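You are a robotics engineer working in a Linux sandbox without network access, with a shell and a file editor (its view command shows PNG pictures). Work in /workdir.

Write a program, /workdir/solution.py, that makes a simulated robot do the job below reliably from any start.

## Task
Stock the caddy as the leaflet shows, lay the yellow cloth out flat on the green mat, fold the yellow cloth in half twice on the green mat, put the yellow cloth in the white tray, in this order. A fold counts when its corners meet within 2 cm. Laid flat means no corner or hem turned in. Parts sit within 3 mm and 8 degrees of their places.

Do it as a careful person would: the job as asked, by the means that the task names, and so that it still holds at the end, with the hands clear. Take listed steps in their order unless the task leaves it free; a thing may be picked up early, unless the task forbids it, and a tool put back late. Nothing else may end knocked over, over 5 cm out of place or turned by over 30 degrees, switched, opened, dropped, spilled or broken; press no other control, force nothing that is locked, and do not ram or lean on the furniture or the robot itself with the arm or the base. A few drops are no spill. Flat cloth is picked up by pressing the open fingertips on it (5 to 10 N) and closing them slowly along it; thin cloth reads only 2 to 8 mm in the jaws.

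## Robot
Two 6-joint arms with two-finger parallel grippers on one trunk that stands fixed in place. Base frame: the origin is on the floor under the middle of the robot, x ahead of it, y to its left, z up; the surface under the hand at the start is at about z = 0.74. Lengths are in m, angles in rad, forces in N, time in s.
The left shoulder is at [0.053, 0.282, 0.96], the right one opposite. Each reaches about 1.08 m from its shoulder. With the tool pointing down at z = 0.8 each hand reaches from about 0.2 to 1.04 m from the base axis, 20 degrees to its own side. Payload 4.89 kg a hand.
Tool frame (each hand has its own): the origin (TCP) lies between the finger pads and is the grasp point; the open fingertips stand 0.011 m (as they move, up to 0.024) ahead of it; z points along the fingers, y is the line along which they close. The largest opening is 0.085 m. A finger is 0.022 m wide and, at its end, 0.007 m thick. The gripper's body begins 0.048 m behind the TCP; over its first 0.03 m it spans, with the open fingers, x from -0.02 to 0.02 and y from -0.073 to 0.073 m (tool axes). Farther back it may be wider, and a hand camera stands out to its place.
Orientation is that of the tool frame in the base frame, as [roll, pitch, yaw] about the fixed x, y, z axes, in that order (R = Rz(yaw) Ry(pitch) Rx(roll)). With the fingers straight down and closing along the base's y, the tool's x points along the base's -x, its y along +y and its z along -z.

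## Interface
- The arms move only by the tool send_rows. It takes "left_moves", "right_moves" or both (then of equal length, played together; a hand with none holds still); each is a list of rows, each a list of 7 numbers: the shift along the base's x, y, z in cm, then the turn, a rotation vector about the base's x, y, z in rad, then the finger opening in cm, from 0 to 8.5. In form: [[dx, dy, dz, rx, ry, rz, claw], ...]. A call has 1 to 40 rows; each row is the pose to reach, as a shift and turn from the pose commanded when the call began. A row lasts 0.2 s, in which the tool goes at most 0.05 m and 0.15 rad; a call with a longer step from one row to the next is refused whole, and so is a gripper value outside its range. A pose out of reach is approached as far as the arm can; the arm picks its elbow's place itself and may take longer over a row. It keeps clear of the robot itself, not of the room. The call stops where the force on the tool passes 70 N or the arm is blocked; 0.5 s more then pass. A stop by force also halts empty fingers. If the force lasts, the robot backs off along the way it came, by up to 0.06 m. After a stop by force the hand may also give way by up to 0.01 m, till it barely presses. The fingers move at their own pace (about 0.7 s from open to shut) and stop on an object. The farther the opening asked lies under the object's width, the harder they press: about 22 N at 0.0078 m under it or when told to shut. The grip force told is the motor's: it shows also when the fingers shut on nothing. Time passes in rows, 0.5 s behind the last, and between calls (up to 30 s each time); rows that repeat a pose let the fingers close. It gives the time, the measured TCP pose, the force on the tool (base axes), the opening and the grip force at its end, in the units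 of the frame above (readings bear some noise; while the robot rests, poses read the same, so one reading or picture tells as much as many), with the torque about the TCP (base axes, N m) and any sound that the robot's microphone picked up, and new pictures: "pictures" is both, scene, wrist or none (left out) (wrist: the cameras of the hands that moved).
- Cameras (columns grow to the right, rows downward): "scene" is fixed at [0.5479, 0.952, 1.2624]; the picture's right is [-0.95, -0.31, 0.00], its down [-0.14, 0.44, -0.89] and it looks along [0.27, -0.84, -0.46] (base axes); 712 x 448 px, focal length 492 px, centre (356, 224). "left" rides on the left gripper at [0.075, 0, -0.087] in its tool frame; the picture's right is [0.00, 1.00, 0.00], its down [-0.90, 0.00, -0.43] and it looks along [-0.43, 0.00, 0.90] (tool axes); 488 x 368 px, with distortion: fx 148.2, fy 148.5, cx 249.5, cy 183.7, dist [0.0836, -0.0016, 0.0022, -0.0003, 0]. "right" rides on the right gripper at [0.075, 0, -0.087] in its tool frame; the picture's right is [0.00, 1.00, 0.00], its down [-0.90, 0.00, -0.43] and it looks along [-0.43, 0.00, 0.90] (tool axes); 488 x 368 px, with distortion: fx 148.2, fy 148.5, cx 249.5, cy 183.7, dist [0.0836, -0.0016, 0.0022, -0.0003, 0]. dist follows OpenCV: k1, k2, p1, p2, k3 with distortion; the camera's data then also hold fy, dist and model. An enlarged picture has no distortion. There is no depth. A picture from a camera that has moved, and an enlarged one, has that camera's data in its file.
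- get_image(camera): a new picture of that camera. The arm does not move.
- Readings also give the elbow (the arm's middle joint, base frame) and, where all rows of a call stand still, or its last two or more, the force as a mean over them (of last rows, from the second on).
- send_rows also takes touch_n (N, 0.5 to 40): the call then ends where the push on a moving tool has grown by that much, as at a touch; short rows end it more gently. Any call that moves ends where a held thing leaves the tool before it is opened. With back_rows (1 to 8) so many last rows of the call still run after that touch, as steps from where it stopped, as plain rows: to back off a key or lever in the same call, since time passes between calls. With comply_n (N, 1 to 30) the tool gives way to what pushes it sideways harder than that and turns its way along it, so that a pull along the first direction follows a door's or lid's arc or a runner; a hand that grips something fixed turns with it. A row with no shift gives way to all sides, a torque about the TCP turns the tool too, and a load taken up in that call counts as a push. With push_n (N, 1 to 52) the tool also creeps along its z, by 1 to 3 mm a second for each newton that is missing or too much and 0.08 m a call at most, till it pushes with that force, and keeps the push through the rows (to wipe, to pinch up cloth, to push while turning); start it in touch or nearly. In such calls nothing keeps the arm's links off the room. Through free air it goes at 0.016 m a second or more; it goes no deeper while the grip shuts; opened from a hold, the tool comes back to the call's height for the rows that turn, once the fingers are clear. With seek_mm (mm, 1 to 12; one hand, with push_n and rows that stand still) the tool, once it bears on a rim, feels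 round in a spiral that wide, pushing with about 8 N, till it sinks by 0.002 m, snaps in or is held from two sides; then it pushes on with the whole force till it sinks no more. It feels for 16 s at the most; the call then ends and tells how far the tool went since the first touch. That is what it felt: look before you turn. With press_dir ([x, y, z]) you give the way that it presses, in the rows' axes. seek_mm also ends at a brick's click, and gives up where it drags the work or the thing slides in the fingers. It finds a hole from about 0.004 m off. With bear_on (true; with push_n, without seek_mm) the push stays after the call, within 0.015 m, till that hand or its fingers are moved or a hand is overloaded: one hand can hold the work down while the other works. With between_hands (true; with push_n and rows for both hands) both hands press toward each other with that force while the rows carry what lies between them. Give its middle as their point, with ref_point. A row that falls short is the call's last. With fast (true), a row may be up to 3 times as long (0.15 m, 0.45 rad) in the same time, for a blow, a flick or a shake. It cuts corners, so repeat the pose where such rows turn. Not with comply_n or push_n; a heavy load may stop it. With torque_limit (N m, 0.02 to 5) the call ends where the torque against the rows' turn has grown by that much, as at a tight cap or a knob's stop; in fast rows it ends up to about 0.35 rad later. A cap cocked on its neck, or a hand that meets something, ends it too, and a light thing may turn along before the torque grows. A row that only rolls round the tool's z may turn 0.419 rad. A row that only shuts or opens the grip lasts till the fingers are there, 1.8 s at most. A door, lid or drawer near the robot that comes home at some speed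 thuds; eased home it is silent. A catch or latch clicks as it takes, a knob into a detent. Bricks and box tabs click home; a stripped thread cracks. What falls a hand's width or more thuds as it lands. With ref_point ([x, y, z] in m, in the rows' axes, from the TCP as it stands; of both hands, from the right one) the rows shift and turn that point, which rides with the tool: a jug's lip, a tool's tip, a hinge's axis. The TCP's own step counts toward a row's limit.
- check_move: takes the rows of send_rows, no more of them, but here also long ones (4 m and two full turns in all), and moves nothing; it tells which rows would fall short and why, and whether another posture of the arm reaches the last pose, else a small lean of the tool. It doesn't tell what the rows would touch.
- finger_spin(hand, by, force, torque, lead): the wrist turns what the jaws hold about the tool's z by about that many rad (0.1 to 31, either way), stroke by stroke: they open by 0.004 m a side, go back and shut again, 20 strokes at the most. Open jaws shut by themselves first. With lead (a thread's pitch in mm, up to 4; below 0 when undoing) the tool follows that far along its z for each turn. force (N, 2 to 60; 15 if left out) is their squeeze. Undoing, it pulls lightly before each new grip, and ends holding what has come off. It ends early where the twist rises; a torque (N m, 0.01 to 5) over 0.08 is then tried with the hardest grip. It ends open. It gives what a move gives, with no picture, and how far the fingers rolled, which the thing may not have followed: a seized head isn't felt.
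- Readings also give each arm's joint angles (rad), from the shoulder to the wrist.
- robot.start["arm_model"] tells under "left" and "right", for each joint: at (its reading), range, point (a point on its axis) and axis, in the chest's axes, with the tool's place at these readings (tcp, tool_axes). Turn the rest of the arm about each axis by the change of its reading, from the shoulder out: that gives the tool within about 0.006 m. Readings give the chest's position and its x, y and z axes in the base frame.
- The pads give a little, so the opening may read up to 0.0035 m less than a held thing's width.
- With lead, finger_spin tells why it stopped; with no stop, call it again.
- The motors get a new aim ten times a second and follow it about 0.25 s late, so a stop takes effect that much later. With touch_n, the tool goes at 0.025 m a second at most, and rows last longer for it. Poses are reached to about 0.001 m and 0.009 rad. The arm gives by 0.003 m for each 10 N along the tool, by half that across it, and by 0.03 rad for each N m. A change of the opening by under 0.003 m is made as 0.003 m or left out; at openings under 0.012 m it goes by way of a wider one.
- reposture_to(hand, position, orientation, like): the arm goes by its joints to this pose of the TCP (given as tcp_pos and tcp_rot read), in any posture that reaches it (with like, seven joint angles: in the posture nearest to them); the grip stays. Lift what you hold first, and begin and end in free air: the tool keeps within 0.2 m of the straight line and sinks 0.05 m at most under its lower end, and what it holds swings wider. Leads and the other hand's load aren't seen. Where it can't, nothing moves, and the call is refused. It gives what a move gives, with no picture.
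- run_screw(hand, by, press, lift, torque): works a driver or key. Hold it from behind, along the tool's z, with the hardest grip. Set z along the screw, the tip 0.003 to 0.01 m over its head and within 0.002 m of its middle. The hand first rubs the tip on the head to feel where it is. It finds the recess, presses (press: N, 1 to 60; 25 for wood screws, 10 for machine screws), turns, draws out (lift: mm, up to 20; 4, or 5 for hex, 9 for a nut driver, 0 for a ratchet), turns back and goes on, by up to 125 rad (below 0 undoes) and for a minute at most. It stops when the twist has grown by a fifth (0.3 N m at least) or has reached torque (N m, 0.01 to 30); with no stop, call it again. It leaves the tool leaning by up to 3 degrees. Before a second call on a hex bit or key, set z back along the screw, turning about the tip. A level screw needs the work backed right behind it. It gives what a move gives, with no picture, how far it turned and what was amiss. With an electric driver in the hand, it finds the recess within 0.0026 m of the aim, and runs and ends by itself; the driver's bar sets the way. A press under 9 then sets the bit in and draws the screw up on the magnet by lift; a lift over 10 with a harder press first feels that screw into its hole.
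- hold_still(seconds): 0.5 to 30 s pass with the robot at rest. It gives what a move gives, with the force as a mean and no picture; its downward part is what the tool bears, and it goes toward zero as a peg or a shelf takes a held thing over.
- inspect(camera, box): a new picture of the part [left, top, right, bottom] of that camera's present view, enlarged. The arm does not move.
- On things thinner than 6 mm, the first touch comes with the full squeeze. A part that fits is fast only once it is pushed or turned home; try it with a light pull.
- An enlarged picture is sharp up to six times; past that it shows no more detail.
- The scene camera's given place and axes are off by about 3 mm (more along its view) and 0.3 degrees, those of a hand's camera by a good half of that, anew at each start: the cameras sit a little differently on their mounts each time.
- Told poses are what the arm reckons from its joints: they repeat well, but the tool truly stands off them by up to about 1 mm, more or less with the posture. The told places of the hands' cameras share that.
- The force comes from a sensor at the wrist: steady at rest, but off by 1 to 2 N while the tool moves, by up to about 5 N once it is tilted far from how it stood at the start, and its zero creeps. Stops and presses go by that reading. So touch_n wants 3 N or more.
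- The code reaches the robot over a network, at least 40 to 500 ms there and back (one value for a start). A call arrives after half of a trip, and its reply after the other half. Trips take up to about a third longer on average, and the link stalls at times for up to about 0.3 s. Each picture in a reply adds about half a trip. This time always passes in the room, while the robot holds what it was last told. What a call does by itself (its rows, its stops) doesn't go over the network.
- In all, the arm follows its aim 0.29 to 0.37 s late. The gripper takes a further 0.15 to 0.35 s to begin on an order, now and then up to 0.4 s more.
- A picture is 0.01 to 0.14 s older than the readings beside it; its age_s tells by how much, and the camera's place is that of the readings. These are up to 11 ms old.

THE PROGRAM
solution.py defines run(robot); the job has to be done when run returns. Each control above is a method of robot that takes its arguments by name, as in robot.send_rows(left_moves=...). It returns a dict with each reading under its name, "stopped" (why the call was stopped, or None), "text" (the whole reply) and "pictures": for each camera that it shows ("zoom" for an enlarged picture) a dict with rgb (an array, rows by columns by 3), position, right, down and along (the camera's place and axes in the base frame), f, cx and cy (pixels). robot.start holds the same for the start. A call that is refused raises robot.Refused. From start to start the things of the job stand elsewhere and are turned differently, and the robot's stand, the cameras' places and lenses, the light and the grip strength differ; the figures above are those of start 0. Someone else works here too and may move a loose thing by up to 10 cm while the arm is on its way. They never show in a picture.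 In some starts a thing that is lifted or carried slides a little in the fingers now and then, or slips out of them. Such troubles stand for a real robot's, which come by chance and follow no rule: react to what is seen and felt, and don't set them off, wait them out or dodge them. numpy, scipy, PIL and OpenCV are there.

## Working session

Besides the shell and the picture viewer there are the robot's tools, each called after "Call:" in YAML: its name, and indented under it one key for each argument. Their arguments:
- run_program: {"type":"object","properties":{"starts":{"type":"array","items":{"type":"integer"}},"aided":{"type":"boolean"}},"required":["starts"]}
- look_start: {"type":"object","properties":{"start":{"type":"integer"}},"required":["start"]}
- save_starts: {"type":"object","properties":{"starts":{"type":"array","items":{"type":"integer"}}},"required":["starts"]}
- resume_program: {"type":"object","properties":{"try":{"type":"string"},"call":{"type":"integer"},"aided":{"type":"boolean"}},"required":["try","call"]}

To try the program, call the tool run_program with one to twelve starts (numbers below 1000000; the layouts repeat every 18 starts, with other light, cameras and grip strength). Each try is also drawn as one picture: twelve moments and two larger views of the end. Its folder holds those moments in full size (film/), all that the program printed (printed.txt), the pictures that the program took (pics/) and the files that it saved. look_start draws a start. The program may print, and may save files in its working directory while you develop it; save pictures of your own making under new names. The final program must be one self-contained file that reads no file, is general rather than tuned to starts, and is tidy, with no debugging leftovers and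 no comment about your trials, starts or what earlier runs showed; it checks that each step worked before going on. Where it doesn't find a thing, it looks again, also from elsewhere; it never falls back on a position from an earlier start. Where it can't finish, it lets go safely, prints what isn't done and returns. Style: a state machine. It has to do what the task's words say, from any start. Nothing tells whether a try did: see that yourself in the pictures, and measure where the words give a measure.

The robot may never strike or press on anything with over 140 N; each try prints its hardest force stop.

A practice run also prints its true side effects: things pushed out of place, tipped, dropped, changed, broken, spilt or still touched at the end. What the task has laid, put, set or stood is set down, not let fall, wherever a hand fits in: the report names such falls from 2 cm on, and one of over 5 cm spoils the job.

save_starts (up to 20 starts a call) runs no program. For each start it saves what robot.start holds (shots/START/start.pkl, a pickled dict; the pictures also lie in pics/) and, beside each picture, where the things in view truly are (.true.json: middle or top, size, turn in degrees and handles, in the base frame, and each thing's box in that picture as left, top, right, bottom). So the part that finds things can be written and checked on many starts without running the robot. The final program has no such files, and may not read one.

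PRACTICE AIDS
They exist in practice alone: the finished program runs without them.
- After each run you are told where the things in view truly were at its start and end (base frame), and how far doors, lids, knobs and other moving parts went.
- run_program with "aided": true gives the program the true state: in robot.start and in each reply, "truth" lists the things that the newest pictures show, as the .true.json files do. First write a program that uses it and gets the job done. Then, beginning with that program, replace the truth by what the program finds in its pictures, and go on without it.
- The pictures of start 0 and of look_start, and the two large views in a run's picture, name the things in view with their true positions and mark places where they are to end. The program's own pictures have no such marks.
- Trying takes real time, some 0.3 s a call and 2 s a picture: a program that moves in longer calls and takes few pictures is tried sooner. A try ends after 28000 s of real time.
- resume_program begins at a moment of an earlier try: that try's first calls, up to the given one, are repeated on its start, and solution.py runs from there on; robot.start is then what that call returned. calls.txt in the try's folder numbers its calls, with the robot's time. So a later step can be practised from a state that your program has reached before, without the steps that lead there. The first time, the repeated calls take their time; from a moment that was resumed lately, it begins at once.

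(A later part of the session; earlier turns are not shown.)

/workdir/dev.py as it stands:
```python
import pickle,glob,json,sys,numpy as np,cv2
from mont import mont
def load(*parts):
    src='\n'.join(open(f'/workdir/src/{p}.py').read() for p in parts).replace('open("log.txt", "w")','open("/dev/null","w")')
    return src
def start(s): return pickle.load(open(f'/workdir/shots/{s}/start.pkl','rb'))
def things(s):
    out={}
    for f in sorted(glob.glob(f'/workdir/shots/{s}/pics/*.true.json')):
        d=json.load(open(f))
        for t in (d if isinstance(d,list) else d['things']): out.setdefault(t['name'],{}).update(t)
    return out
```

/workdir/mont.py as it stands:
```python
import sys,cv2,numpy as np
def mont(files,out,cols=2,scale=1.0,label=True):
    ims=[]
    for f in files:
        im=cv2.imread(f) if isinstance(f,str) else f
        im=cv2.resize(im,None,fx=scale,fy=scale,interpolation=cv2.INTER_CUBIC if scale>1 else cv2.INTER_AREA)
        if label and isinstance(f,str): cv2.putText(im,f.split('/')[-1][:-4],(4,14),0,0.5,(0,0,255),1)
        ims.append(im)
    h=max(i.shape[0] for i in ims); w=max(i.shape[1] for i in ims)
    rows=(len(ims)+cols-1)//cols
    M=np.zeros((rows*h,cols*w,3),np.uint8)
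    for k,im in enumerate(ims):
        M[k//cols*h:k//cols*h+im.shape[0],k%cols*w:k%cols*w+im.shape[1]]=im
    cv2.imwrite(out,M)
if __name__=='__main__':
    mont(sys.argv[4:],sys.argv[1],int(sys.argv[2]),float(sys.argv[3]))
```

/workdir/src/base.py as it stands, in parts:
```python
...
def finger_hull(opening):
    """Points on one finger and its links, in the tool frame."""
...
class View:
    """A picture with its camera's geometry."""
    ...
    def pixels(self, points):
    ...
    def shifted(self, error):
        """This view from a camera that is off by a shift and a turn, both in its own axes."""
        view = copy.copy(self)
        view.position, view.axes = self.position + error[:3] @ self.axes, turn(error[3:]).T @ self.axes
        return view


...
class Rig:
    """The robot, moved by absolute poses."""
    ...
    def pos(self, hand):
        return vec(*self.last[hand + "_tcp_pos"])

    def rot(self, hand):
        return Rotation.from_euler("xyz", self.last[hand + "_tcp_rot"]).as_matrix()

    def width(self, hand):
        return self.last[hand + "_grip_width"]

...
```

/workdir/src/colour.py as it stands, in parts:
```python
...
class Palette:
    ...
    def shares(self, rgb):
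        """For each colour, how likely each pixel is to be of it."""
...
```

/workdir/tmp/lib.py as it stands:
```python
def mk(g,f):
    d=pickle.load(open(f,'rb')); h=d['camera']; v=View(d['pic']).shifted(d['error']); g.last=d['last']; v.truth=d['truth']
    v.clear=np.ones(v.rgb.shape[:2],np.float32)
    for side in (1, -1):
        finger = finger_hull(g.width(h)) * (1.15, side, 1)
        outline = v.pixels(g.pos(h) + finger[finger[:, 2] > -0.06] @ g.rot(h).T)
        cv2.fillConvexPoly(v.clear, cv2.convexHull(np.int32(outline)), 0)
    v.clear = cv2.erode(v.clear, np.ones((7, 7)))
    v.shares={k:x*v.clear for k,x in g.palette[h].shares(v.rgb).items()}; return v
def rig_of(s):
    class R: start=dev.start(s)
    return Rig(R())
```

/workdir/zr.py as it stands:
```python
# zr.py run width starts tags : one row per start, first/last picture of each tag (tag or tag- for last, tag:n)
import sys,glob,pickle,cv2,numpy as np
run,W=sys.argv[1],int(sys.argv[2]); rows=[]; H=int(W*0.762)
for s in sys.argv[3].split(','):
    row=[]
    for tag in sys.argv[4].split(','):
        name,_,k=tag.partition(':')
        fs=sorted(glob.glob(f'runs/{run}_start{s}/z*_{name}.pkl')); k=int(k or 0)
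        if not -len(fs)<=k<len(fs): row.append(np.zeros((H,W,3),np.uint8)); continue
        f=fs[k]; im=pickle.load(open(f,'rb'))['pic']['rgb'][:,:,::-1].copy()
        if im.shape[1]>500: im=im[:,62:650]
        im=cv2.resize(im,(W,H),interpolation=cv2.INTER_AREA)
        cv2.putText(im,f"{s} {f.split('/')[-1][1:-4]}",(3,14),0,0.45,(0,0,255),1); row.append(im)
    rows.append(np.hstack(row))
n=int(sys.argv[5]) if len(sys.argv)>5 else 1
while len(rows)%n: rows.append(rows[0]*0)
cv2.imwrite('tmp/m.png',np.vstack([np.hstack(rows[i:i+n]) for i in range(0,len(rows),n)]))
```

```bash
cd /workdir && cat src/items.py src/stock.py
```

```text
# ---------------------------------------------------------------- the things to stock

CIRCLE = np.array([heading(a) for a in np.arange(24) * math.pi / 12])
PACK = np.array([(3.5, 1), (-3.5, 1), (-3.5, -1), (3.5, -1)])
CADDY_Z, POCKET_Z = 0.768, 0.748
CADDY_HALF = vec(0.065, 0.1225)


class Item:
    """One thing of the set. Its shape is a stack of bands, (colours, height, radius, height, radius, ...) in mm.

    A band with the colour "any" may look like anything, as labels and shaded white do.
    """

    def __init__(self, name, colour, pocket, grip, width, bands, section=CIRCLE):
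        self.name, self.colour, self.section = name, colour, section
        self.pocket, self.grip, self.width = vec(*pocket) / 1000, grip / 1000, width / 1000
        self.bands = [(band[0].split(), vec(*band[1:]).reshape(-1, 2) / 1000) for band in bands]
        self.profile = np.vstack([profile for _, profile in self.bands])
        self.height, self.radius = self.profile.max(0)
        self.round = section is CIRCLE
        self.foot, self.yaw, self.stocked = None, 0.0, False

    def rings(self, profile, foot, yaw):
        points = np.array([[(*(r * p), z) for p in self.section] for z, r in profile])
        return foot + points @ turn(yaw * UP).T

    def posts(self, foot=None, yaw=None):
        """Upright cylinders (x, y, radius, top) that enclose it."""
        foot, yaw = (self.foot, self.yaw) if foot is None else (foot, yaw)
        if not self.round:
            return [(*(foot[:2] + s * heading(yaw)), 0.0115, foot[2] + self.height)
                    for s in np.linspace(-0.029, 0.029, 7)]
        levels = np.linspace(0.01, self.height, 12)
        return [(*foot[:2], r, foot[2] + z) for z, r in zip(levels, np.interp(levels - 0.003, *self.profile.T))]

    def search(self, views, others):
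        """The place on the bench that looks most like it in all the views, and how well it does."""
        grid = np.stack(np.meshgrid(np.arange(0.54, 1.04, 0.004), np.arange(-0.2, 0.74, 0.004), indexing="ij"), -1)
        probes = [vec(*(0.65 * r * offset), TABLE_Z + z)
                  for colours, profile in self.bands if colours == [self.colour]
                  for z, r in (profile[0] * 0.7 + profile[1] * 0.3, profile[-1])
                  for offset in CIRCLE[::8]]
        points = np.dstack([grid, np.zeros(grid.shape[:2])])
        hits, seen = sum(view.sample(points + probe, np.dstack([view.shares[self.colour], view.clear]))
                         for view in views for probe in probes).transpose(2, 0, 1)
        score = cv2.GaussianBlur(hits / np.maximum(seen, 1.8 * len(probes)), (0, 0), 1)
        for other in others:
            score[np.linalg.norm(grid - other.foot[:2], axis=-1) < other.radius + self.radius + 0.004] = 0
        best = np.unravel_index(score.argmax(), score.shape)
        return at(grid[best], TABLE_Z), float(score[best])

    def match(self, view, foot, yaw):
        """How well its drawn shape covers pixels of its colours: as a sum, and as a share of its telling parts."""
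        uv = [view.pixels(self.rings(profile, foot, yaw)).reshape(-1, 2) for _, profile in self.bands]
        size = vec(*view.rgb.shape[1::-1])
        low = np.clip(np.floor(np.vstack(uv).min(0)) - 2, 0, size - 2).astype(int)
        high = np.clip(np.ceil(np.vstack(uv).max(0)) + 3, low + 1, size).astype(int)
        window = np.s_[low[1]:high[1], low[0]:high[0]]
        agree, telling = np.zeros((2, *(high - low)[::-1]), np.float32)
        for (colours, _), points in zip(self.bands, uv):
            fine = np.zeros(3 * (high - low)[::-1], np.uint8)
            cv2.fillConvexPoly(fine, cv2.convexHull(np.int32(((points - low) * 3 + 1) * 16)), 255, shift=4)
            band = cv2.resize(fine, tuple(high - low), interpolation=cv2.INTER_AREA) / np.float32(255)
            agree += band * (sum(view.shares[c][window] for c in colours if c != "any") - agree)
            telling += band * (("any" not in colours) - telling)
        hits, area = float((agree * telling).sum()), float((view.clear[window] * telling).sum())
        return (float(agree.sum()) + hits - area) / 2, (hits + 20) / (area + 20)

    def fit(self, view, foot, yaw):
        """Refines its place from one view; gives the foot, the yaw and the share of agreeing pixels."""
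        def pose(step):
            return foot + at(step[:2], 0) / 1000, yaw + (0 if self.round else step[2] / 30)

        if not self.round:
            yaw = max(yaw + np.arange(0, math.pi, 0.13), key=lambda a: self.match(view, foot, a)[0])
        count = 2 if self.round else 3
        step = optimize.minimize(lambda s: -self.match(view, *pose(s))[0], np.zeros(count), method="Nelder-Mead",
                                 options=dict(initial_simplex=np.vstack([np.zeros(count), 4 * np.eye(count)]),
                                              xatol=0.05, fatol=np.inf, maxfev=150)).x
        return *pose(step), self.match(view, *pose(step))[1]


def cleaning_set():
    """The set in the leaflet's order; pockets are given from the caddy's middle, with x ahead."""
    def dropper(name, colour, y):
        return Item(name, colour, (32.1, y), 32, 32, [
            (colour, 0, 16, 14, 16), (colour + " any", 14, 16, 37, 16), (colour, 37, 16, 49, 16, 60, 8),
            (colour, 61, 9.5, 75, 9.5), (colour, 75, 4.5, 90, 1.8)])

    return [
        Item("air blower", "orange", (32.1, 84.4), 37, 52, [
            ("black", 0, 17, 20, 17), ("orange", 20, 17, 32, 23.5, 48, 26, 64, 23, 78, 14.5, 86, 6),
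            ("black", 86, 6, 125, 2)]),
        dropper("acetone dropper", "red", 14.6),
        dropper("alcohol dropper", "blue", -42.1),
        Item("swab tube", "green", (32.1, -95.8), 40, 25, [
            ("green", 0, 12.5, 38, 12.5), ("green any", 38, 12.5, 58, 12.5), ("green", 58, 12.5, 80, 12.5),
            ("white any", 80, 13.5, 95, 13.5)]),
        Item("inspection loupe", "black", (-32.1, 91.3), 30, 32.5, [
            ("black", 0, 20, 26, 20, 29, 16.3), ("black", 29, 16.3, 46, 16.3), ("black any", 46, 12, 46, 12)]),
        Item("lens tissue pack", "yellow", (-32.1, 17.6), 34, 20, [("yellow", 0, 10, 62, 10)], PACK),
        Item("finger cot tub", "pink", (-32.1, -52.1), 30, 32, [
            ("pink", 0, 15, 40, 15), ("pink", 40, 16, 50, 16), ("pink any", 50, 13, 50, 13)]),
        Item("lens brush", "purple", (-32.1, -99.8), 29, 21, [
            ("purple", 0, 9, 3, 10.5, 25, 10.5, 53, 8), ("any", 53, 7.7, 66, 7.7),
            ("black", 66, 7.7, 82, 10, 90, 6)]),
    ]


class Caddy:
    """Found by the coloured rings round its pockets."""

    def __init__(self, items, palette):
        self.items, self.palette = items, palette
        self.middle, self.yaw = None, 0.0

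    def pocket(self, item):
        return at(self.middle, CADDY_Z) + turn(self.yaw * UP) @ at(item.pocket, 0)

    def corners(self, margin):
        return box_points(self.middle - CADDY_HALF - margin, self.middle + CADDY_HALF + margin, CADDY_Z)

    def responses(self, chart):
        """For each item, how much each place of the chart looks like the middle of its ring."""
        tint = self.palette.tint(chart.rgb)
        reach = int(0.05 / chart.cell)
        x, y = np.mgrid[-reach:reach + 1, -reach:reach + 1] * chart.cell
        for item in (item for item in self.items if not item.stocked):
            outside = np.hypot(x, y) - item.bands[0][1][:2, 1].max()
            if not item.round:
                cos, sin = heading(self.yaw)
                outside = np.maximum(abs(x * cos + y * sin) - 0.01, abs(y * cos - x * sin) - 0.035)
            ring, beside = (np.exp(-0.5 * ((outside - gap) / 0.0006) ** 2) for gap in (0.0041, 0.0068))
            inside = np.exp(-0.5 * ((outside - 0.0018) / 0.0004) ** 2)
            kernel = ring / ring.sum() - 0.5 * (beside / beside.sum() + inside / inside.sum())
            colour, white = (vec(*Palette.TINTS[name][:3]) * (1, 1, 0.5) for name in (item.colour, "white"))
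            nearness = -np.linalg.norm(tint * (1, 1, 0.5) - colour, axis=-1) / length(white - colour)
            yield item, cv2.filter2D(np.float32(nearness), -1, np.float32(kernel))

    def search(self, view):
        chart = Chart(view, (0.62, -0.02), (1.14, 0.7), CADDY_Z, 0.0015)
        maps = [(item, cv2.dilate(response, np.ones((3, 3)))) for item, response in self.responses(chart)]
        best = 0
        for yaw in np.arange(-0.6, 0.6, 0.025):
            shifts = [np.rint((turn(yaw * UP)[:2, :2] @ item.pocket) / chart.cell).astype(int) for item, _ in maps]
            total = sum(np.roll(response, -shift, (0, 1)) for (_, response), shift in zip(maps, shifts))
            if total.max() > best:
                best, self.yaw = total.max(), yaw
                self.middle = chart.points[np.unravel_index(total.argmax(), total.shape)][:2]

    def rings(self, view):
        """The middles of the rings that show clearly near where they are expected."""
        chart = Chart(view, self.middle - CADDY_HALF - 0.03, self.middle + CADDY_HALF + 0.03, CADDY_Z, 0.0005)
        found = {}
        for item, response in self.responses(chart):
            response[np.linalg.norm(chart.points - self.pocket(item), axis=-1) > 0.007] = 0
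            peak = np.maximum(response - 0.7 * response.max(), 0)
            log('   ring', item.colour, response.max()) if LOUD else 0  #dbg
            if response.max() > 0.24:
                found[item] = np.tensordot(peak, chart.points, 2) / peak.sum()
        return found

    def settle(self, rings):
        """Moves the caddy's pose onto measured rings."""
        seen, drawn = np.array([p[:2] for p in rings.values()]), np.array([item.pocket for item in rings])
        if len(rings) > 2:
            a, b = drawn - drawn.mean(0), seen - seen.mean(0)
            self.yaw = math.atan2(np.sum(a[:, 0] * b[:, 1] - a[:, 1] * b[:, 0]), np.sum(a * b))
        self.middle = seen.mean(0) - turn(self.yaw * UP)[:2, :2] @ drawn.mean(0)
LOUD = False  #dbg


class Stocking:
    """The states in which the left hand stocks the caddy. Each one returns the next."""

    TRAVEL_Z = 0.93         # the TCP's height for passing over everything
    CARRY_Z = 0.882         # the same for the foot of a carried thing

    def __init__(self, rig):
        self.rig = rig
        self.items = cleaning_set()
        self.caddy = Caddy(self.items, rig.palette["left"])
        self.yaw = self.pitch = 0.0
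        self.item = self.plan = None
        self.calibrated = self.surveyed = False

    def go(self, pos, yaw=None, pitch=None, opening=None, **options):
        """Moves the TCP in a line, turning by way of the front, where the wrist is free."""
        rig, start = self.rig, self.rig.pos("left")
        yaw, pitch = self.yaw if yaw is None else yaw, self.pitch if pitch is None else pitch
        count = max(1, math.ceil(abs(yaw - self.yaw) / 0.8))
        way = []
        for t in np.arange(1, count + 1) / count:
            place = start + t * (pos - start)
            rot = tool(self.yaw + t * (yaw - self.yaw), self.pitch + t * (pitch - self.pitch))
            way.append((place, rig.within_reach("left", place, rot), opening))
        self.yaw, self.pitch = yaw, pitch
        stop = rig.move(left=way, **options)
        if stop and "touch_n" not in options:
            raise Failure(stop)
        return stop

    def rise(self, opening=None):
        pos = self.rig.pos("left")
        if pos[2] < self.TRAVEL_Z - 0.01:
            self.go(at(pos, self.TRAVEL_Z), opening=opening)

    def clearance(self, tcps, rots, opening, beside):
        """For each pose of the hand, its least distance from all but the thing `beside`."""
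        points = tcps[:, None] + np.einsum("nij,kj->nki", rots, hand_hull(opening))
        posts = np.array([post for item in self.items if item is not beside and item.foot is not None
                          for post in item.posts()] or [(0, 0, 0, 0)])
        outside = np.linalg.norm(points[:, :, None, :2] - posts[:, :2], axis=-1) - posts[:, 2]
        above = points[:, :, None, 2] - posts[:, 3]
        gaps = np.where(above > 0, np.hypot(np.maximum(outside, 0), above), outside).min((1, 2))
        local = (points[..., :2] - self.caddy.middle) @ turn(self.caddy.yaw * UP)[:2, :2]
        over_caddy = (abs(local) < CADDY_HALF + 0.004).all(-1)
        floor = (points[..., 2] - np.where(over_caddy, CADDY_Z, TABLE_Z)).min(1)
        return np.minimum(gaps, 3 * floor)

    def grip_point(self, item, foot, rot):
        """Where the TCP is when the hand, turned as `rot`, holds the item standing at `foot`."""
        dip = 0.011 * abs(rot[2, 0])
        reach = fingertip(item.width) - 0.008
        return foot + (item.grip + dip + 0.008 * -rot[2, 2]) * UP - reach * rot[:, 2]

    def plan_grip(self, item):
        """The pitch, and the yaws for taking and for putting, that leave the hand the most room."""
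        goal = at(self.caddy.pocket(item), POCKET_Z)
        ends = [(item.foot, item.yaw, 0.014, self.yaw), (goal, self.caddy.yaw + math.pi / 2, 0.008, 0.0)]
        plans = []
        tall = item.height - item.grip > 0.065      # its top has to pass beside the palm
        for pitch in (0.52, -0.52) if tall else (0, 0.15, -0.15, 0.3, -0.3, 0.45, -0.45):
            choices = []
            for foot, along, play, _ in ends:
                yaws = np.arange(-2.7, 2.71, 0.15) if item.round else wrap(along + vec(0, math.pi))
                rots = np.array([tool(yaw, pitch) for yaw in yaws])
                tcps = np.array([self.grip_point(item, foot, rot) for rot in rots])
                gaps = np.minimum(self.clearance(tcps, rots, item.width + play, item), 0.012)
                fits = [self.rig.reaches("left", p, r) and self.rig.reaches("left", p + 0.06 * UP, r)
                        for p, r in zip(tcps, rots)]
                choices.append((yaws, np.where(fits, gaps, -1)))
            (take, take_gaps), (put, put_gaps) = choices
            gaps = np.minimum.outer(take_gaps, put_gaps)
            worth = (gaps + 0.2 * np.add.outer(take_gaps, put_gaps) - 0.005 * abs(pitch)
                     - 0.0005 * (abs(np.subtract.outer(take, put)) + abs(take)[:, None]))
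            i, j = np.unravel_index(worth.argmax(), worth.shape)
            plans.append((worth[i, j], gaps[i, j], pitch, take[i], put[j]))
        _, gap, *plan = max(plans)
        log('PLAN', item.name, gap, np.array(plan))  #dbg
        self.gap = gap  #dbg
        if gap < -0.001:
            raise Failure(f"no room to handle the {item.name}")
        return plan

    def calibrate(self):
        """Finds how the hand's camera sits on its mount, from the caddy's rings seen at three yaws."""
        rig, caddy = self.rig, self.caddy
        sights = []
        for yaw in (0.0, 1.4, -1.4):
            self.go(at(caddy.middle - (0.05, 0), self.TRAVEL_Z), yaw, 0.0, OPEN, hold=1)
            view = rig.zoom("left", caddy.corners(0.005), "calib")
            sights += [(view, item, view.pixels(point)) for item, point in caddy.rings(view).items()]
        if len(sights) < 12:
            raise Failure("the caddy's rings don't show")

        def misfit(x):
            caddy.middle, caddy.yaw = x[6:8], x[8]
            misses = [(view.shifted(x[:6]).on_level(pixel, CADDY_Z) - caddy.pocket(item))[:2] / 0.0003
                      for view, item, pixel in sights]
            return np.concatenate([*misses, x[:3] / 0.002, x[3:6] / 0.004])

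        best = optimize.least_squares(misfit, vec(*np.zeros(6), *caddy.middle, caddy.yaw), x_scale=0.001, loss="soft_l1")
        log('CALIB', len(sights), best.x * 1000, np.abs(misfit(best.x)).max())  #dbg
        rig.error["left"], caddy.middle, caddy.yaw = best.x[:6], best.x[6:8], best.x[8]
        self.calibrated = True

    def survey(self):
        """Looks over the bench from three places for the caddy and all that isn't in it yet."""
        rig, views = self.rig, []
        self.rise()
        for x, y in ((0.72, 0.12), (0.7, 0.52), (0.86, 0.33)):
            self.go(vec(x, y, 1.02), 0.0, 0.0, OPEN, hold=1)
            views.append(rig.zoom("left", box_points((0.6, y - 0.27), (1.0, y + 0.27), TABLE_Z), "survey"))
        if not self.calibrated:
            self.caddy.search(views[-1])
        found = [item for item in self.items if item.stocked]
        for item in sorted(self.items, key=lambda item: item.colour == "black"):
            if not item.stocked:
                foot, score = item.search(views, found)
                nearest = min(views, key=lambda view: length(view.position - foot))
                item.foot, item.yaw, share = item.fit(nearest, foot, item.yaw)
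                log('FOUND', item.name, score, share, off(rig, item))  #dbg
                found.append(item)
        if not self.calibrated:
            self.calibrate()
        self.surveyed = True
        return self.locate

    def locate(self):
        """Measures the next thing from above."""
        rig = self.rig
        item = self.item = next((item for item in self.items if not item.stocked), None)
        if item is None:
            return self.inspect
        yaw = self.plan_grip(item)[1]
        self.rise()
        aside = 0.1 * item.round * across(heading(yaw))       # shows its side; the jaws centre it that way
        self.go(at(item.foot[:2] + 0.07 * heading(yaw) + aside, self.TRAVEL_Z), yaw, 0.0, OPEN, hold=1)
        if not self.surveyed:
            view = rig.zoom("left", box_points(item.foot - 0.2, item.foot + 0.2, TABLE_Z), "around")
            for other in self.items:
                if not other.stocked and 0.08 < length((other.foot - view.position)[:2]) < 0.25:
                    share = other.match(view, other.foot, other.yaw)[1]
                    log('  near', other.name, share)  #dbg
                    if share < 0.3:
                        return self.survey
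        self.surveyed = False
        view = rig.zoom("left", box_points(item.foot - 0.05, item.foot + 0.05, TABLE_Z + item.height / 2), "top")
        expected = item.foot
        item.foot, item.yaw, share = item.fit(view, item.foot, item.yaw)
        log('TOP', item.name, share, off(rig, item))  #dbg
        if share < 0.45 or length(item.foot - expected) > 0.02:
            raise Failure(f"the {item.name} isn't where it was")
        return self.take

    def take(self):
        rig, item = self.rig, self.item
        pitch, yaw, _ = self.plan = self.plan_grip(item)
        grip = self.grip_point(item, item.foot, tool(yaw, pitch))
        opening = item.width + 0.014
        self.go(at(grip, 0.905), yaw, pitch, opening)
        self.go(at(grip, TABLE_Z + item.height + 0.04), hold=1)
        view = rig.zoom("left", box_points(item.foot - 0.035, item.foot + 0.035, TABLE_Z, TABLE_Z + item.height), "pre")
        foot, _, share = item.fit(view, item.foot, item.yaw)
        log('PRE', share, (foot - item.foot) * 1000)  #dbg
        if share < 0.45 or length(foot - item.foot) > 0.005:
            raise Failure(f"the {item.name} has moved")
        if self.go(grip, touch_n=6, hold=1):
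            raise Failure(f"something is in the way at the {item.name}")
        rig.move(left=[(None, None, item.width - 0.012)], hold=2)
        log('GRIP', rig.width("left"))  #dbg
        if abs(rig.width("left") - item.width) > 0.008:
            raise Failure(f"missed the {item.name}")
        return self.put

    def put(self):
        rig, item, caddy = self.rig, self.item, self.caddy
        pitch, _, yaw = self.plan
        lift = self.CARRY_Z - TABLE_Z

        def holding(z):
            return self.grip_point(item, at(caddy.pocket(item), z), tool(yaw, pitch))

        def foot_z():
            return rig.pos("left")[2] - holding(0)[2]

        self.go(rig.pos("left") + lift * UP, step=0.03)
        self.go(holding(self.CARRY_Z), yaw, step=0.035, hold=1)
        rings = caddy.rings(rig.zoom("left", caddy.corners(0), "rings"))
        before = caddy.pocket(item)  #dbg
        if rings:
            caddy.settle(rings)
        log('RINGS', len(rings), (caddy.pocket(item) - before) * 1000, caddy.yaw)  #dbg
        if not item.round:
            yaw += wrap(caddy.yaw + math.pi / 2 - yaw, math.pi)
        self.go(holding(CADDY_Z + 0.06), yaw)
        self.go(holding(CADDY_Z + 0.012), step=0.025, hold=1)
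        rig.zoom("left", box_points(caddy.pocket(item) - 0.035, caddy.pocket(item) + 0.035, CADDY_Z, CADDY_Z + 0.06), "hover"); log('HOVER', true_thing(rig, item.name), caddy.pocket(item))  #dbg
        self.go(holding(POCKET_Z - 0.003), step=0.003, touch_n=5)
        log('DOWN', foot_z(), rig.force('left'))  #dbg
        if foot_z() > POCKET_Z + 0.008:
            rig.move(left=[(None, None, None)], hold=4, push_n=9, seek_mm=5, press_dir=[0, 0, -1])
            log('SEEK', foot_z(), (rig.pos('left') - holding(foot_z())) * 1000)  #dbg
        if foot_z() > POCKET_Z + 0.012:
            raise Failure(f"the {item.name} doesn't go into its pocket")
        rig.move(left=[(None, None, item.width + 0.008)], hold=1)
        item.foot, item.yaw, item.stocked = at(caddy.pocket(item), POCKET_Z), caddy.yaw + math.pi / 2, True
        self.rise()
        return self.locate

    def inspect(self):
        self.go(at(self.caddy.middle - (0.05, 0), 1.0), 0.0, 0.0, OPEN, hold=1)
        view = self.rig.zoom("left", self.caddy.corners(0.04), "stocked")
        for item in self.items:
            log('CHECK', item.name, item.match(view, item.foot, item.yaw)[1], off(self.rig, item), true_thing(self.rig, item.name))  #dbg
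def off(rig, item):  #dbg
    t = true_thing(rig, item.name)  #dbg
    return None if t is None else (np.round((item.foot[:2] - t['centre'][:2]) * 1000, 1), None if item.round else round(wrap(math.degrees(item.yaw) - t['yaw'], 180), 1))  #dbg
```

View /workdir/start0/pics/000_scene.png

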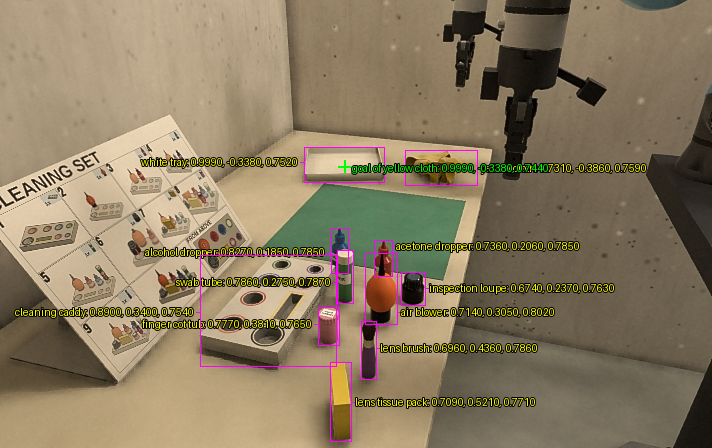

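```bash
cd /workdir && ls runs | tr '\n' ' '; echo; for s in $(ls -d runs/012_*); do echo == $s; grep -v '^  #' $s/log.txt | grep -v '^   cloth\|^pull' | cut -c1-170 | head -30; done | head -150
```

```text
002_start0 003_start0 003_start1 003_start2 003_start3 004_start0 004_start2 004_start4 004_start6 004_start8 004_start9 005_start0 005_start10 005_start2 005_start4 005_start6 005_start9 006_start4 007_start0 007_start1 007_start11 007_start12 007_start15 007_start4 007_start6 007_start9 008_start0 008_start1 008_start10 008_start11 008_start2 008_start3 008_start4 008_start5 008_start6 008_start7 008_start8 008_start9 009_start0 009_start1 009_start6 009_start9 010_start0 010_start1 010_start9 011_start0 011_start1 011_start12 011_start9 012_start0 012_start1 012_start10 012_start11 012_start2 012_start3 012_start4 012_start5 012_start6 012_start7 012_start8 012_start9 013_start8 014_start8 015_start8 016_start8 017_start8 018_start8 019_start8 020_start8 021_start8 022_start8 023_start8 024_start8 025_start0 026_start0 026_start1 026_start2 026_start3 026_start4 026_start5 026_start6 026_start7 026_start8 026_start9 027_start0 027_start5 027_start9 028_start0 028_start1 028_start2 028_start3 028_start5 028_start9 029_start0 029_start2 029_start5 029_start6 030_start1 030_start10 030_start11 030_start12 030_start13 030_start14 030_start15 030_start3 030_start4 030_start7 030_start8 030_start9 
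== runs/012_start0
[C([ 0.627 -0.475] a89 b2.3 f2.0), C([ 0.731 -0.52 ] a110 b1.1 f3.6), C([ 0.842 -0.408] a80 b3.5 f4.5), C([ 0.684 -0.302] a86 b1.7 f3.9)]
HEM {1: 100, -1: 150} 80
PINCH {'right': 0.0028}
overhang 0.0728
overhang 0.0489
overhang 0.008
CORNER C([ 0.584 -0.042] a109 b2.5 f5.0) dist 0.3213
Traceback (most recent call last):
  File "solution.py", line 591, in run
    w.first_corner()
    ~~~~~~~~~~~~~~^^
  File "solution.py", line 477, in first_corner
    c = self.draw_to_edge('right', y, 'trailC')
  File "solution.py", line 462, in draw_to_edge
    if excess < -0.011: raise Failure('no overhang')
                        ^^^^^^^^^^^^^^^^^^^^^^^^^^^^
<run_path>.Failure: no overhang

== runs/012_start1
[C([ 0.763 -0.489] a113 b2.1 f5.5), C([ 0.887 -0.389] a74 b4.9 f6.6), C([ 0.77 -0.29] a105 b1.2 f7.2), C([ 0.734 -0.301] a164 b0.0 f12.5), C([ 0.705 -0.33 ] a121 b1.6 f6.
HEM {1: 75, -1: 55} 60
PINCH {'right': 0.003}
overhang 0.0569
overhang 0.0226
CORNER C([0.613 0.061] a39 b9.8 f15.3) dist 0.337
overhang -0.0074
CORNER C([ 0.649 -0.039] a84 b2.6 f3.9) dist 0.2327
Traceback (most recent call last):
  File "solution.py", line 591, in run
    w.first_corner()
    ~~~~~~~~~~~~~~^^
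  File "solution.py", line 477, in first_corner
    c = self.draw_to_edge('right', y, 'trailC')
  File "solution.py", line 462, in draw_to_edge
    if excess < -0.011: raise Failure('no overhang')
                        ^^^^^^^^^^^^^^^^^^^^^^^^^^^^
<run_path>.Failure: no overhang

== runs/012_start10
[C([ 0.672 -0.486] a91 b2.2 f2.1), C([ 0.732 -0.549] a108 b1.9 f6.3), C([ 0.868 -0.442] a95 b0.8 f4.3), C([ 0.825 -0.404] a159 b0.6 f12.7), C([ 0.792 -0.38 ] a165 b0.0 f1
HEM {1: 45, -1: 65} 58
PINCH {'right': 0.0044}
overhang 0.049
overhang 0.0144
CORNER C([ 0.628 -0.058] a98 b1.1 f2.1) dist 0.2852
WINGS [-0.6476575757751296, 1.055619603083124] True
EDGE left 0.0016
overhang -0.0471
CORNER C([ 0.69  -0.174] a81 b1.6 f3.3) dist 0.2553
Traceback (most recent call last):
  File "solution.py", line 592, in run
    w.second_corner()
    ~~~~~~~~~~~~~~~^^
  File "solution.py", line 503, in second_corner
    c = self.draw_to_edge('left', y, 'trailD')
  File "solution.py", line 462, in draw_to_edge
    if excess < -0.011: raise Failure('no overhang')
                        ^^^^^^^^^^^^^^^^^^^^^^^^^^^^
<run_path>.Failure: no overhang

== runs/012_start11
[C([ 0.652 -0.449] a115 b1.6 f4.9), C([ 0.812 -0.369] a85 b3.4 f3.6), C([ 0.762 -0.31 ] a161 b0.4 f10.7), C([ 0.741 -0.279] a166 b0.0 f12.4), C([ 0.703 -0.251] a133 b0.6 
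HEM {1: 75, -1: 50} 60
PINCH {'right': 0.0028}
overhang 0.062
overhang 0.0188
CORNER C([ 0.57  -0.098] a78 b5.2 f7.1) dist 0.2934
overhang 0.0414
overhang 0.0309
CORNER C([ 0.561 -0.05 ] a66 b2.2 f6.4) dist 0.285
overhang 0.0333
overhang 0.0269
CORNER C([ 0.565 -0.003] a67 b2.7 f5.7) dist 0.284
WINGS [-0.7637861825920911, 0.4064945265704075] False
EDGE left 0.0
Traceback (most recent call last):
  File "solution.py", line 591, in run
    w.first_corner()
    ~~~~~~~~~~~~~~^^
  File "solution.py", line 485, in first_corner
    self.take_overhang('left', c.middle, QUARTER)
    ~~~~~~~~~~~~~~~~~~^^^^^^^^^^^^^^^^^^^^^^^^^^^
  File "solution.py", line 391, in take_overhang
    if rig.width(hand) < 0.0008: raise Failure('missed edge')
                                 ^^^^^^^^^^^^^^^^^^^^^^^^^^^^
<run_path>.Failure: missed edge

== runs/012_start2
[C([ 0.695 -0.444] a118 b0.9 f4.7), C([ 0.844 -0.354] a78 b4.4 f5.5), C([ 0.777 -0.29 ] a121 b1.9 f9.4), C([ 0.779 -0.281] a171 b0.0 f15.7), C([ 0.739 -0.251] a136 b0.7 f
HEM {1: 75, -1: 50} 60
PINCH {'right': 0.0029}
overhang -0.008
CORNER C([ 0.6   -0.011] a91 b3.1 f7.5) dist 0.2387
Traceback (most recent call last):
  File "solution.py", line 591, in run
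    w.first_corner()
    ~~~~~~~~~~~~~~^^
  File "solution.py", line 477, in first_corner
    c = self.draw_to_edge('right', y, 'trailC')
  File "solution.py", line 462, in draw_to_edge
    if excess < -0.011: raise Failure('no overhang')
                        ^^^^^^^^^^^^^^^^^^^^^^^^^^^^
<run_path>.Failure: no overhang

== runs/012_start3
[C([ 0.634 -0.514] a88 b1.4 f1.4), C([ 0.763 -0.556] a130 b0.6 f6.1), C([ 0.848 -0.48 ] a127 b0.2 f6.1), C([ 0.853 -0.44 ] a97 b1.9 f3.0), C([ 0.759 -0.38 ] a178 b0.0 f13
HEM {1: 80, -1: 85} 70
PINCH {'right': 0.0012}
Traceback (most recent call last):
  File "solution.py", line 591, in run
    w.first_corner()
    ~~~~~~~~~~~~~~^^
  File "solution.py", line 474, in first_corner
    self.go(right=[(at(spot + 0.06 * way, 1.16), rot), (at(spot, 1.16), rot)], hold=2)
    ~~~~~~~^^^^^^^^^^^^^^^^^^^^^^^^^^^^^^^^^^^^^^^^^^^^^^^^^^^^^^^^^^^^^^^^^^^^^^^^^^^
  File "solution.py", line 350, in go
    raise Failure(stop)
<run_path>.Failure: stopped in row 16 (right hand): the held thing left the tool; the commanded pose is now the measured one

== runs/012_start4
[C([ 0.667 -0.515] a127 b1.3 f6.1), C([ 0.813 -0.433] a83 b4.0 f5.4), C([ 0.746 -0.35 ] a169 b0.0 f12.4), C([ 0.711 -0.321] a135 b0.6 f11.4), C([ 0.666 -0.319] a99 b0.4 f
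HEM {1: 75, -1: 70} 60
PINCH {'right': 0.0024}
overhang 0.039
overhang 0.032
CORNER C([0.557 0.037] a70 b4.9 f7.2) dist 0.3364
WINGS [-0.30286624532474155, 0.9150049586212297] True
EDGE left 0.0016
overhang -0.0141
CORNER C([ 0.607 -0.173] a95 b1.0 f2.4) dist 0.2747
Traceback (most recent call last):
  File "solution.py", line 592, in run
    w.second_corner()
    ~~~~~~~~~~~~~~~^^
  File "solution.py", line 503, in second_corner
    c = self.draw_to_edge('left', y, 'trailD')
  File "solution.py", line 462, in draw_to_edge
    if excess < -0.011: raise Failure('no overhang')
                        ^^^^^^^^^^^^^^^^^^^^^^^^^^^^
<run_path>.Failure: no overhang

== runs/012_start5
[C([ 0.694 -0.52 ] a88 b2.1 f2.2), C([ 0.802 -0.518] a130 b0.9 f6.6), C([ 0.869 -0.421] a138 b0.7 f7.3), C([ 0.867 -0.38 ] a97 b2.4 f4.8), C([ 0.791 -0.323] a178 b0.0 f14
HEM {1: 95, -1: 75} 80
PINCH {'right': 0.0026}
overhang 0.0648
overhang 0.0414
overhang 0.0199
CORNER C([ 0.619 -0.163] a73 b5.6 f7.0) dist 0.3157
```

```bash
cd /workdir && python3 zr.py 012 230 0,1,4,6,7,8,9,10 heap,hangP,trailC:-1,hangCP,trailD:-1,hangCD,lay1
```

```text
(no output)
```

View /workdir/tmp/m.png

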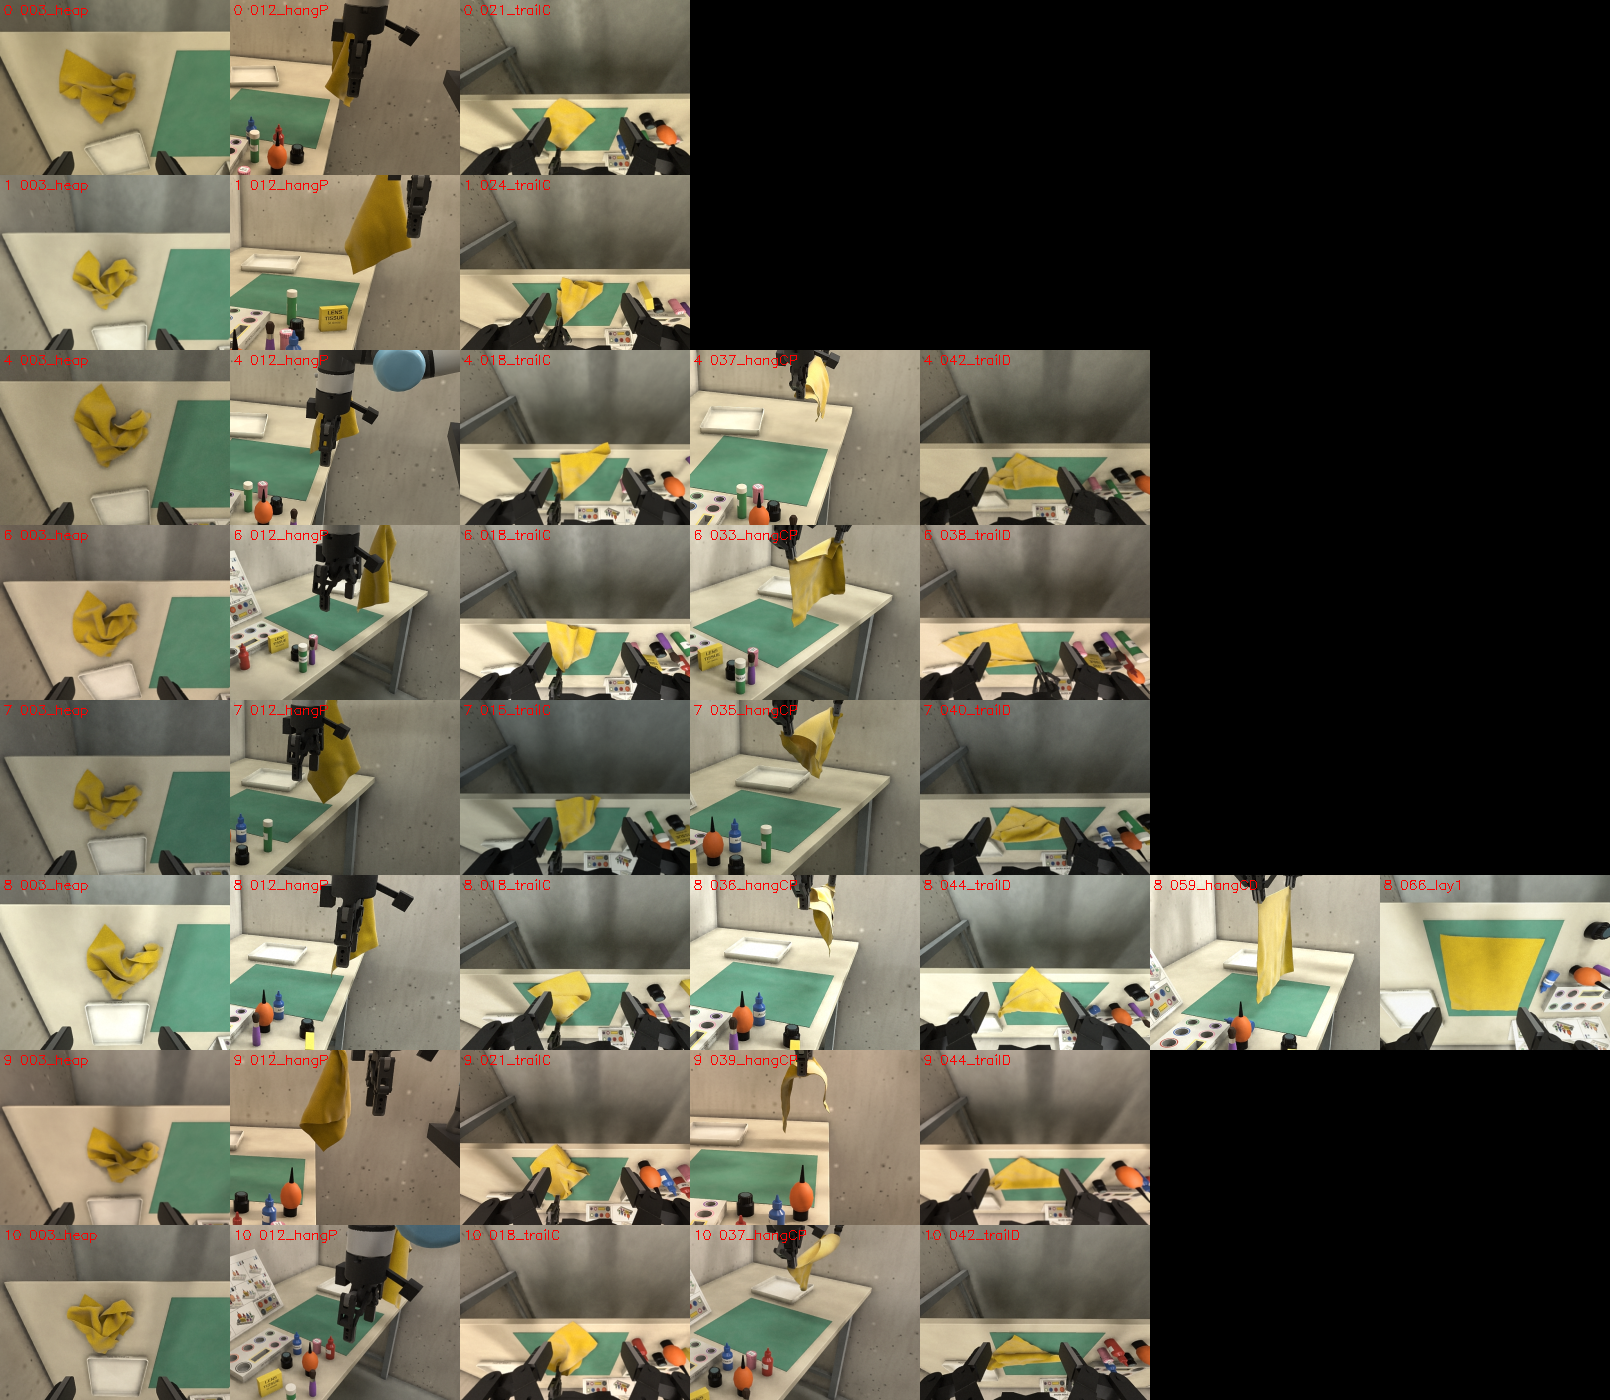

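```bash
cd /workdir && grep -v '^  #' runs/012_start8/log.txt | cut -c1-200; cat tmp/t7.py | head -30; python3 - <<'E'
import pickle,glob,dev
d=pickle.load(open(sorted(glob.glob('runs/012_start8/z*'))[0],'rb')); print(d.keys())
for s in range(18):
    t=dev.things(s); print(s,t['green mat']['top'],t['white tray'].get('centre'),t['white tray'].get('yaw'),t['yellow cloth'].get('centre'),[ (k,v.get('centre'),v.get('size'),v.get('yaw')) for k,v in t.items() if 'leaf' in k])
print(dev.things(0)['white tray'], dev.things(0).keys())
E
```

```text
   cloth [[0.694, -0.279, 0.741], [0.772, -0.318, 0.742], [0.783, -0.343, 0.754], [0.63, -0.43, 0.741]] 0.28 0.801
[C([ 0.837 -0.414] a129 b0.4 f7.1), C([ 0.844 -0.387] a85 b2.3 f3.3), C([ 0.679 -0.285] a124 b0.5 f8.3), C([ 0.67  -0.306] a151 b0.1 f12.9), C([ 0.627 -0.431] a89 b1.6 f1.6)]
HEM {1: 95, -1: 75} 80
PINCH {'right': 0.0025}
   cloth [[0.624, -0.054, 0.905], [0.633, 0.01, 0.838], [0.577, -0.048, 0.954], [0.544, -0.05, 1.103]] 0.15 1.173
   cloth [[0.579, -0.103, 0.724], [0.533, -0.04, 0.695], [0.631, -0.153, 0.752], [0.77, -0.146, 0.758]] 0.39 0.782
overhang 0.0853
   cloth [[0.631, -0.117, 0.743], [0.576, -0.039, 0.745], [0.691, -0.168, 0.753], [0.83, -0.164, 0.758]] 0.44 0.782
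overhang 0.0159
CORNER C([ 0.576 -0.039] a98 b2.3 f3.2) dist 0.332
WINGS [-0.9199566282731365, 0.7862451810240237] False
   cloth [[0.631, -0.117, 0.743], [0.577, -0.04, 0.748], [0.692, -0.169, 0.753], [0.83, -0.164, 0.758]] 0.44 0.782
EDGE left 0.0015
pull 0.3036 -0.0507
pull 0.3106 0.4007
pull 0.3176 0.2005
pull 0.3246 0.3008
pull 0.3316 0.4002
pull 0.3386 0.5512
pull 0.3456 0.9513
pull 0.3526 1.8014
   cloth [[0.633, -0.124, 0.851], [0.681, 0.061, 1.042], [0.627, -0.122, 0.945], [0.648, -0.242, 1.021]] 0.29 1.063
   cloth [[0.569, -0.146, 0.734], [0.769, 0.06, 0.77], [0.654, -0.122, 0.748], [0.834, -0.214, 0.757]] 0.55 0.784
overhang 0.0333
   cloth [[0.569, -0.134, 0.737], [0.777, 0.069, 0.77], [0.656, -0.112, 0.748], [0.837, -0.214, 0.746]] 0.55 0.787
overhang 0.0305
CORNER C([ 0.561 -0.134] a74 b2.7 f4.9) dist 0.2873
   cloth [[0.569, -0.134, 0.754], [0.777, 0.069, 0.77], [0.656, -0.112, 0.748], [0.837, -0.214, 0.746]] 0.55 0.788
EDGE right 0.0019
pull 0.247 0.2008
pull 0.254 0.6993
pull 0.261 0.4004
pull 0.268 0.2495
pull 0.275 2.2002
   cloth [[0.78, -0.215, 1.089], [0.78, 0.079, 1.08], [0.786, 0.062, 0.786], [0.756, -0.22, 0.793]] 0.06 1.089
   cloth [[0.662, -0.217, 0.743], [0.674, 0.077, 0.747], [0.97, 0.062, 0.743], [0.958, -0.233, 0.743]] 1.0 0.749
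LAY1 size 305 309 fill 0.9535 gaps [5, 9, 13, 2]
RES lay [294, 295, 296, 296, 416, 420] 1.0
PINCH {'left': 0.0025, 'right': 0.0025}
pull 0.2814 0.1012
pull 0.2884 3.25
   cloth [[0.949, 0.062, 0.783], [0.654, 0.07, 0.777], [0.65, 0.077, 0.777], [0.946, 0.069, 0.784]] 0.09 0.926
   cloth [[0.946, 0.043, 0.743], [0.651, 0.043, 0.743], [0.648, 0.041, 0.744], [0.944, 0.042, 0.747]] 0.51 0.751
FOLD1 size 309 154 fill 0.9621 gaps [6, 3, 2, 8]
RES fold1 [4, 5, 293, 295, 296, 298] 0.51
PINCH {'right': 0.0019}
   cloth [[0.892, -0.04, 0.743], [0.879, -0.044, 0.743], [0.872, -0.035, 0.754], [0.901, -0.004, 0.762]] 0.12 0.934
   cloth [[0.903, -0.044, 0.743], [0.888, -0.046, 0.743], [0.864, -0.024, 0.745], [0.878, 0.01, 0.744]] 0.24 0.78
FOLD2 size 141 190 fill 0.7761 gaps [9, 18, 36, 42]
RES fold2 spine [15, 33, 37, 44, 57, 60] 0.24
import dev, numpy as np
exec(dev.load('base','colour')); exec(open('tmp/lib.py').read())
for s in range(18):
    g=rig_of(s); T=dev.things(s); t=T['white tray']; c=vec(*t['top'][:2]); a=wrap(math.radians(t['yaw']),math.pi/2)
    m=T.get('green mat',{}).get('top')
    out=[]
    for k in (0,-1):
        for dev_ in (0,-.25,.25):
            gdir=-math.pi/4+a+k*math.pi/2+dev_
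            need=[]
            for d,z in ((-0.15,0.785),(0.068,0.752)):
                p=at(c+d*heading(gdir),z); 
                for l in np.arange(0,1.4,.02):
                    r=leaned(tool(gdir),(p-g.shoulder['right'])[:2],l)
                    if g.reaches('right',p-TIP*r[:,2],r): break
                need.append(l)
            out.append(f"{math.degrees(gdir):.0f}:{need[0]:.2f}/{need[1]:.2f}")
    print(s,c,m and m[:2],'r %.3f'%length(c-g.shoulder['right'][:2]),'a %.0f'%math.degrees(a),*out)
dict_keys(['pic', 'truth', 'camera', 'last'])
0 [0.82, -0.02, 0.742] [0.999, -0.338, 0.752] -70.0 [0.731, -0.386, 0.759] []Traceback (most recent call last):
  File "<stdin>", line 4, in <module>
KeyError: 'green mat'
```

```bash
cd /workdir && cat > tmp/lib.py <<'E'
def mk(g,f):
    d=pickle.load(open(f,'rb')); h=d['camera']; e=d.get('error'); v=View(d['pic']).shifted(np.zeros(6) if e is None else e); g.last=d['last']; v.truth=d['truth']
    v.clear=np.ones(v.rgb.shape[:2],np.float32)
    for side in (1, -1):
        finger = finger_hull(g.width(h)) * (1.15, side, 1)
        outline = v.pixels(g.pos(h) + finger[finger[:, 2] > -0.06] @ g.rot(h).T)
        cv2.fillConvexPoly(v.clear, cv2.convexHull(np.int32(outline)), 0)
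    v.clear = cv2.erode(v.clear, np.ones((7, 7)))
    v.shares={k:x*v.clear for k,x in g.palette[h].shares(v.rgb).items()}; v.hand=h; return v
def rig_of(s):
    class R: start=dev.start(s)
    return Rig(R())
def tr(v,name): return next((t for t in v.truth or [] if t['name']==name),None)
E
cat > tmp/t8.py <<'E'
import dev, numpy as np, glob
from mont import mont
exec(dev.load('base','colour')); exec(open('tmp/lib.py').read())
ims=[]
for s in (0,1,4,6,7,9,10,11):
    g=rig_of(s)
    for tag in ('heap','trailC'):
        f=sorted(glob.glob(f'runs/012_start{s}/z*_{tag}.pkl'))[0]; v=mk(g,f)
        col=np.dstack([v.shares['white'],v.shares['mat']*0.5+v.shares['yellow'],v.shares['yellow']+v.shares['orange']*0.5])
        ims+= [v.rgb[:,:,::-1].copy(),np.uint8(np.clip(col,0,1)*255)]
mont(ims,'tmp/m.png',4,0.6)
E
python3 - < tmp/t8.py; for s in 0 5; do cat shots/$s/pics/*scene.true.json | python3 -c "
import json,sys
d=json.load(sys.stdin)
for t in (d if isinstance(d,list) else d['things']): print({k:v for k,v in t.items() if k!='box'}) if t['name'] in ('white tray','green mat','yellow cloth') or 'lea' in t['name'] else 0"; done
```

```text
{'name': 'yellow cloth', 'centre': [0.731, -0.386, 0.759], 'corners': [[0.683, -0.299, 0.743], [0.627, -0.472, 0.741], [0.72, -0.513, 0.747], [0.829, -0.4, 0.756]], 'top_z': 0.799, 'own_corners': [[0.697, -0.3, 0.741], [0.743, -0.351, 0.741], [0.735, -0.356, 0.778], [0.627, -0.472, 0.741]], 'lies_open': 0.29}
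{'name': 'green mat', 'top': [0.82, -0.02, 0.742], 'size': [0.37, 0.38], 'yaw': -90.0}
{'name': 'white tray', 'top': [0.999, -0.338, 0.744], 'size': [0.21, 0.21], 'yaw': -70.0}
{'name': 'white tray', 'centre': [0.999, -0.338, 0.752], 'size': [0.22, 0.22, 0.025], 'yaw': -70.0, 'tilt': 0, 'foot_top_z': [0.74, 0.765]}
{'name': 'cleaning caddy', 'centre': [0.89, 0.34, 0.754], 'size': [0.245, 0.13, 0.028], 'yaw': -90.0, 'tilt': 0, 'foot_top_z': [0.74, 0.768]}
{'name': 'yellow cloth', 'centre': [0.771, -0.395, 0.758], 'corners': [[0.752, -0.293, 0.749], [0.696, -0.52, 0.741], [0.784, -0.523, 0.741], [0.873, -0.384, 0.741]], 'top_z': 0.788, 'own_corners': [[0.725, -0.301, 0.741], [0.796, -0.323, 0.744], [0.807, -0.346, 0.767], [0.696, -0.52, 0.741]], 'lies_open': 0.31}
{'name': 'green mat', 'top': [0.87, -0.07, 0.742], 'size': [0.37, 0.38], 'yaw': -90.0}
{'name': 'white tray', 'top': [1.092, -0.367, 0.744], 'size': [0.21, 0.21], 'yaw': -68.0}
```

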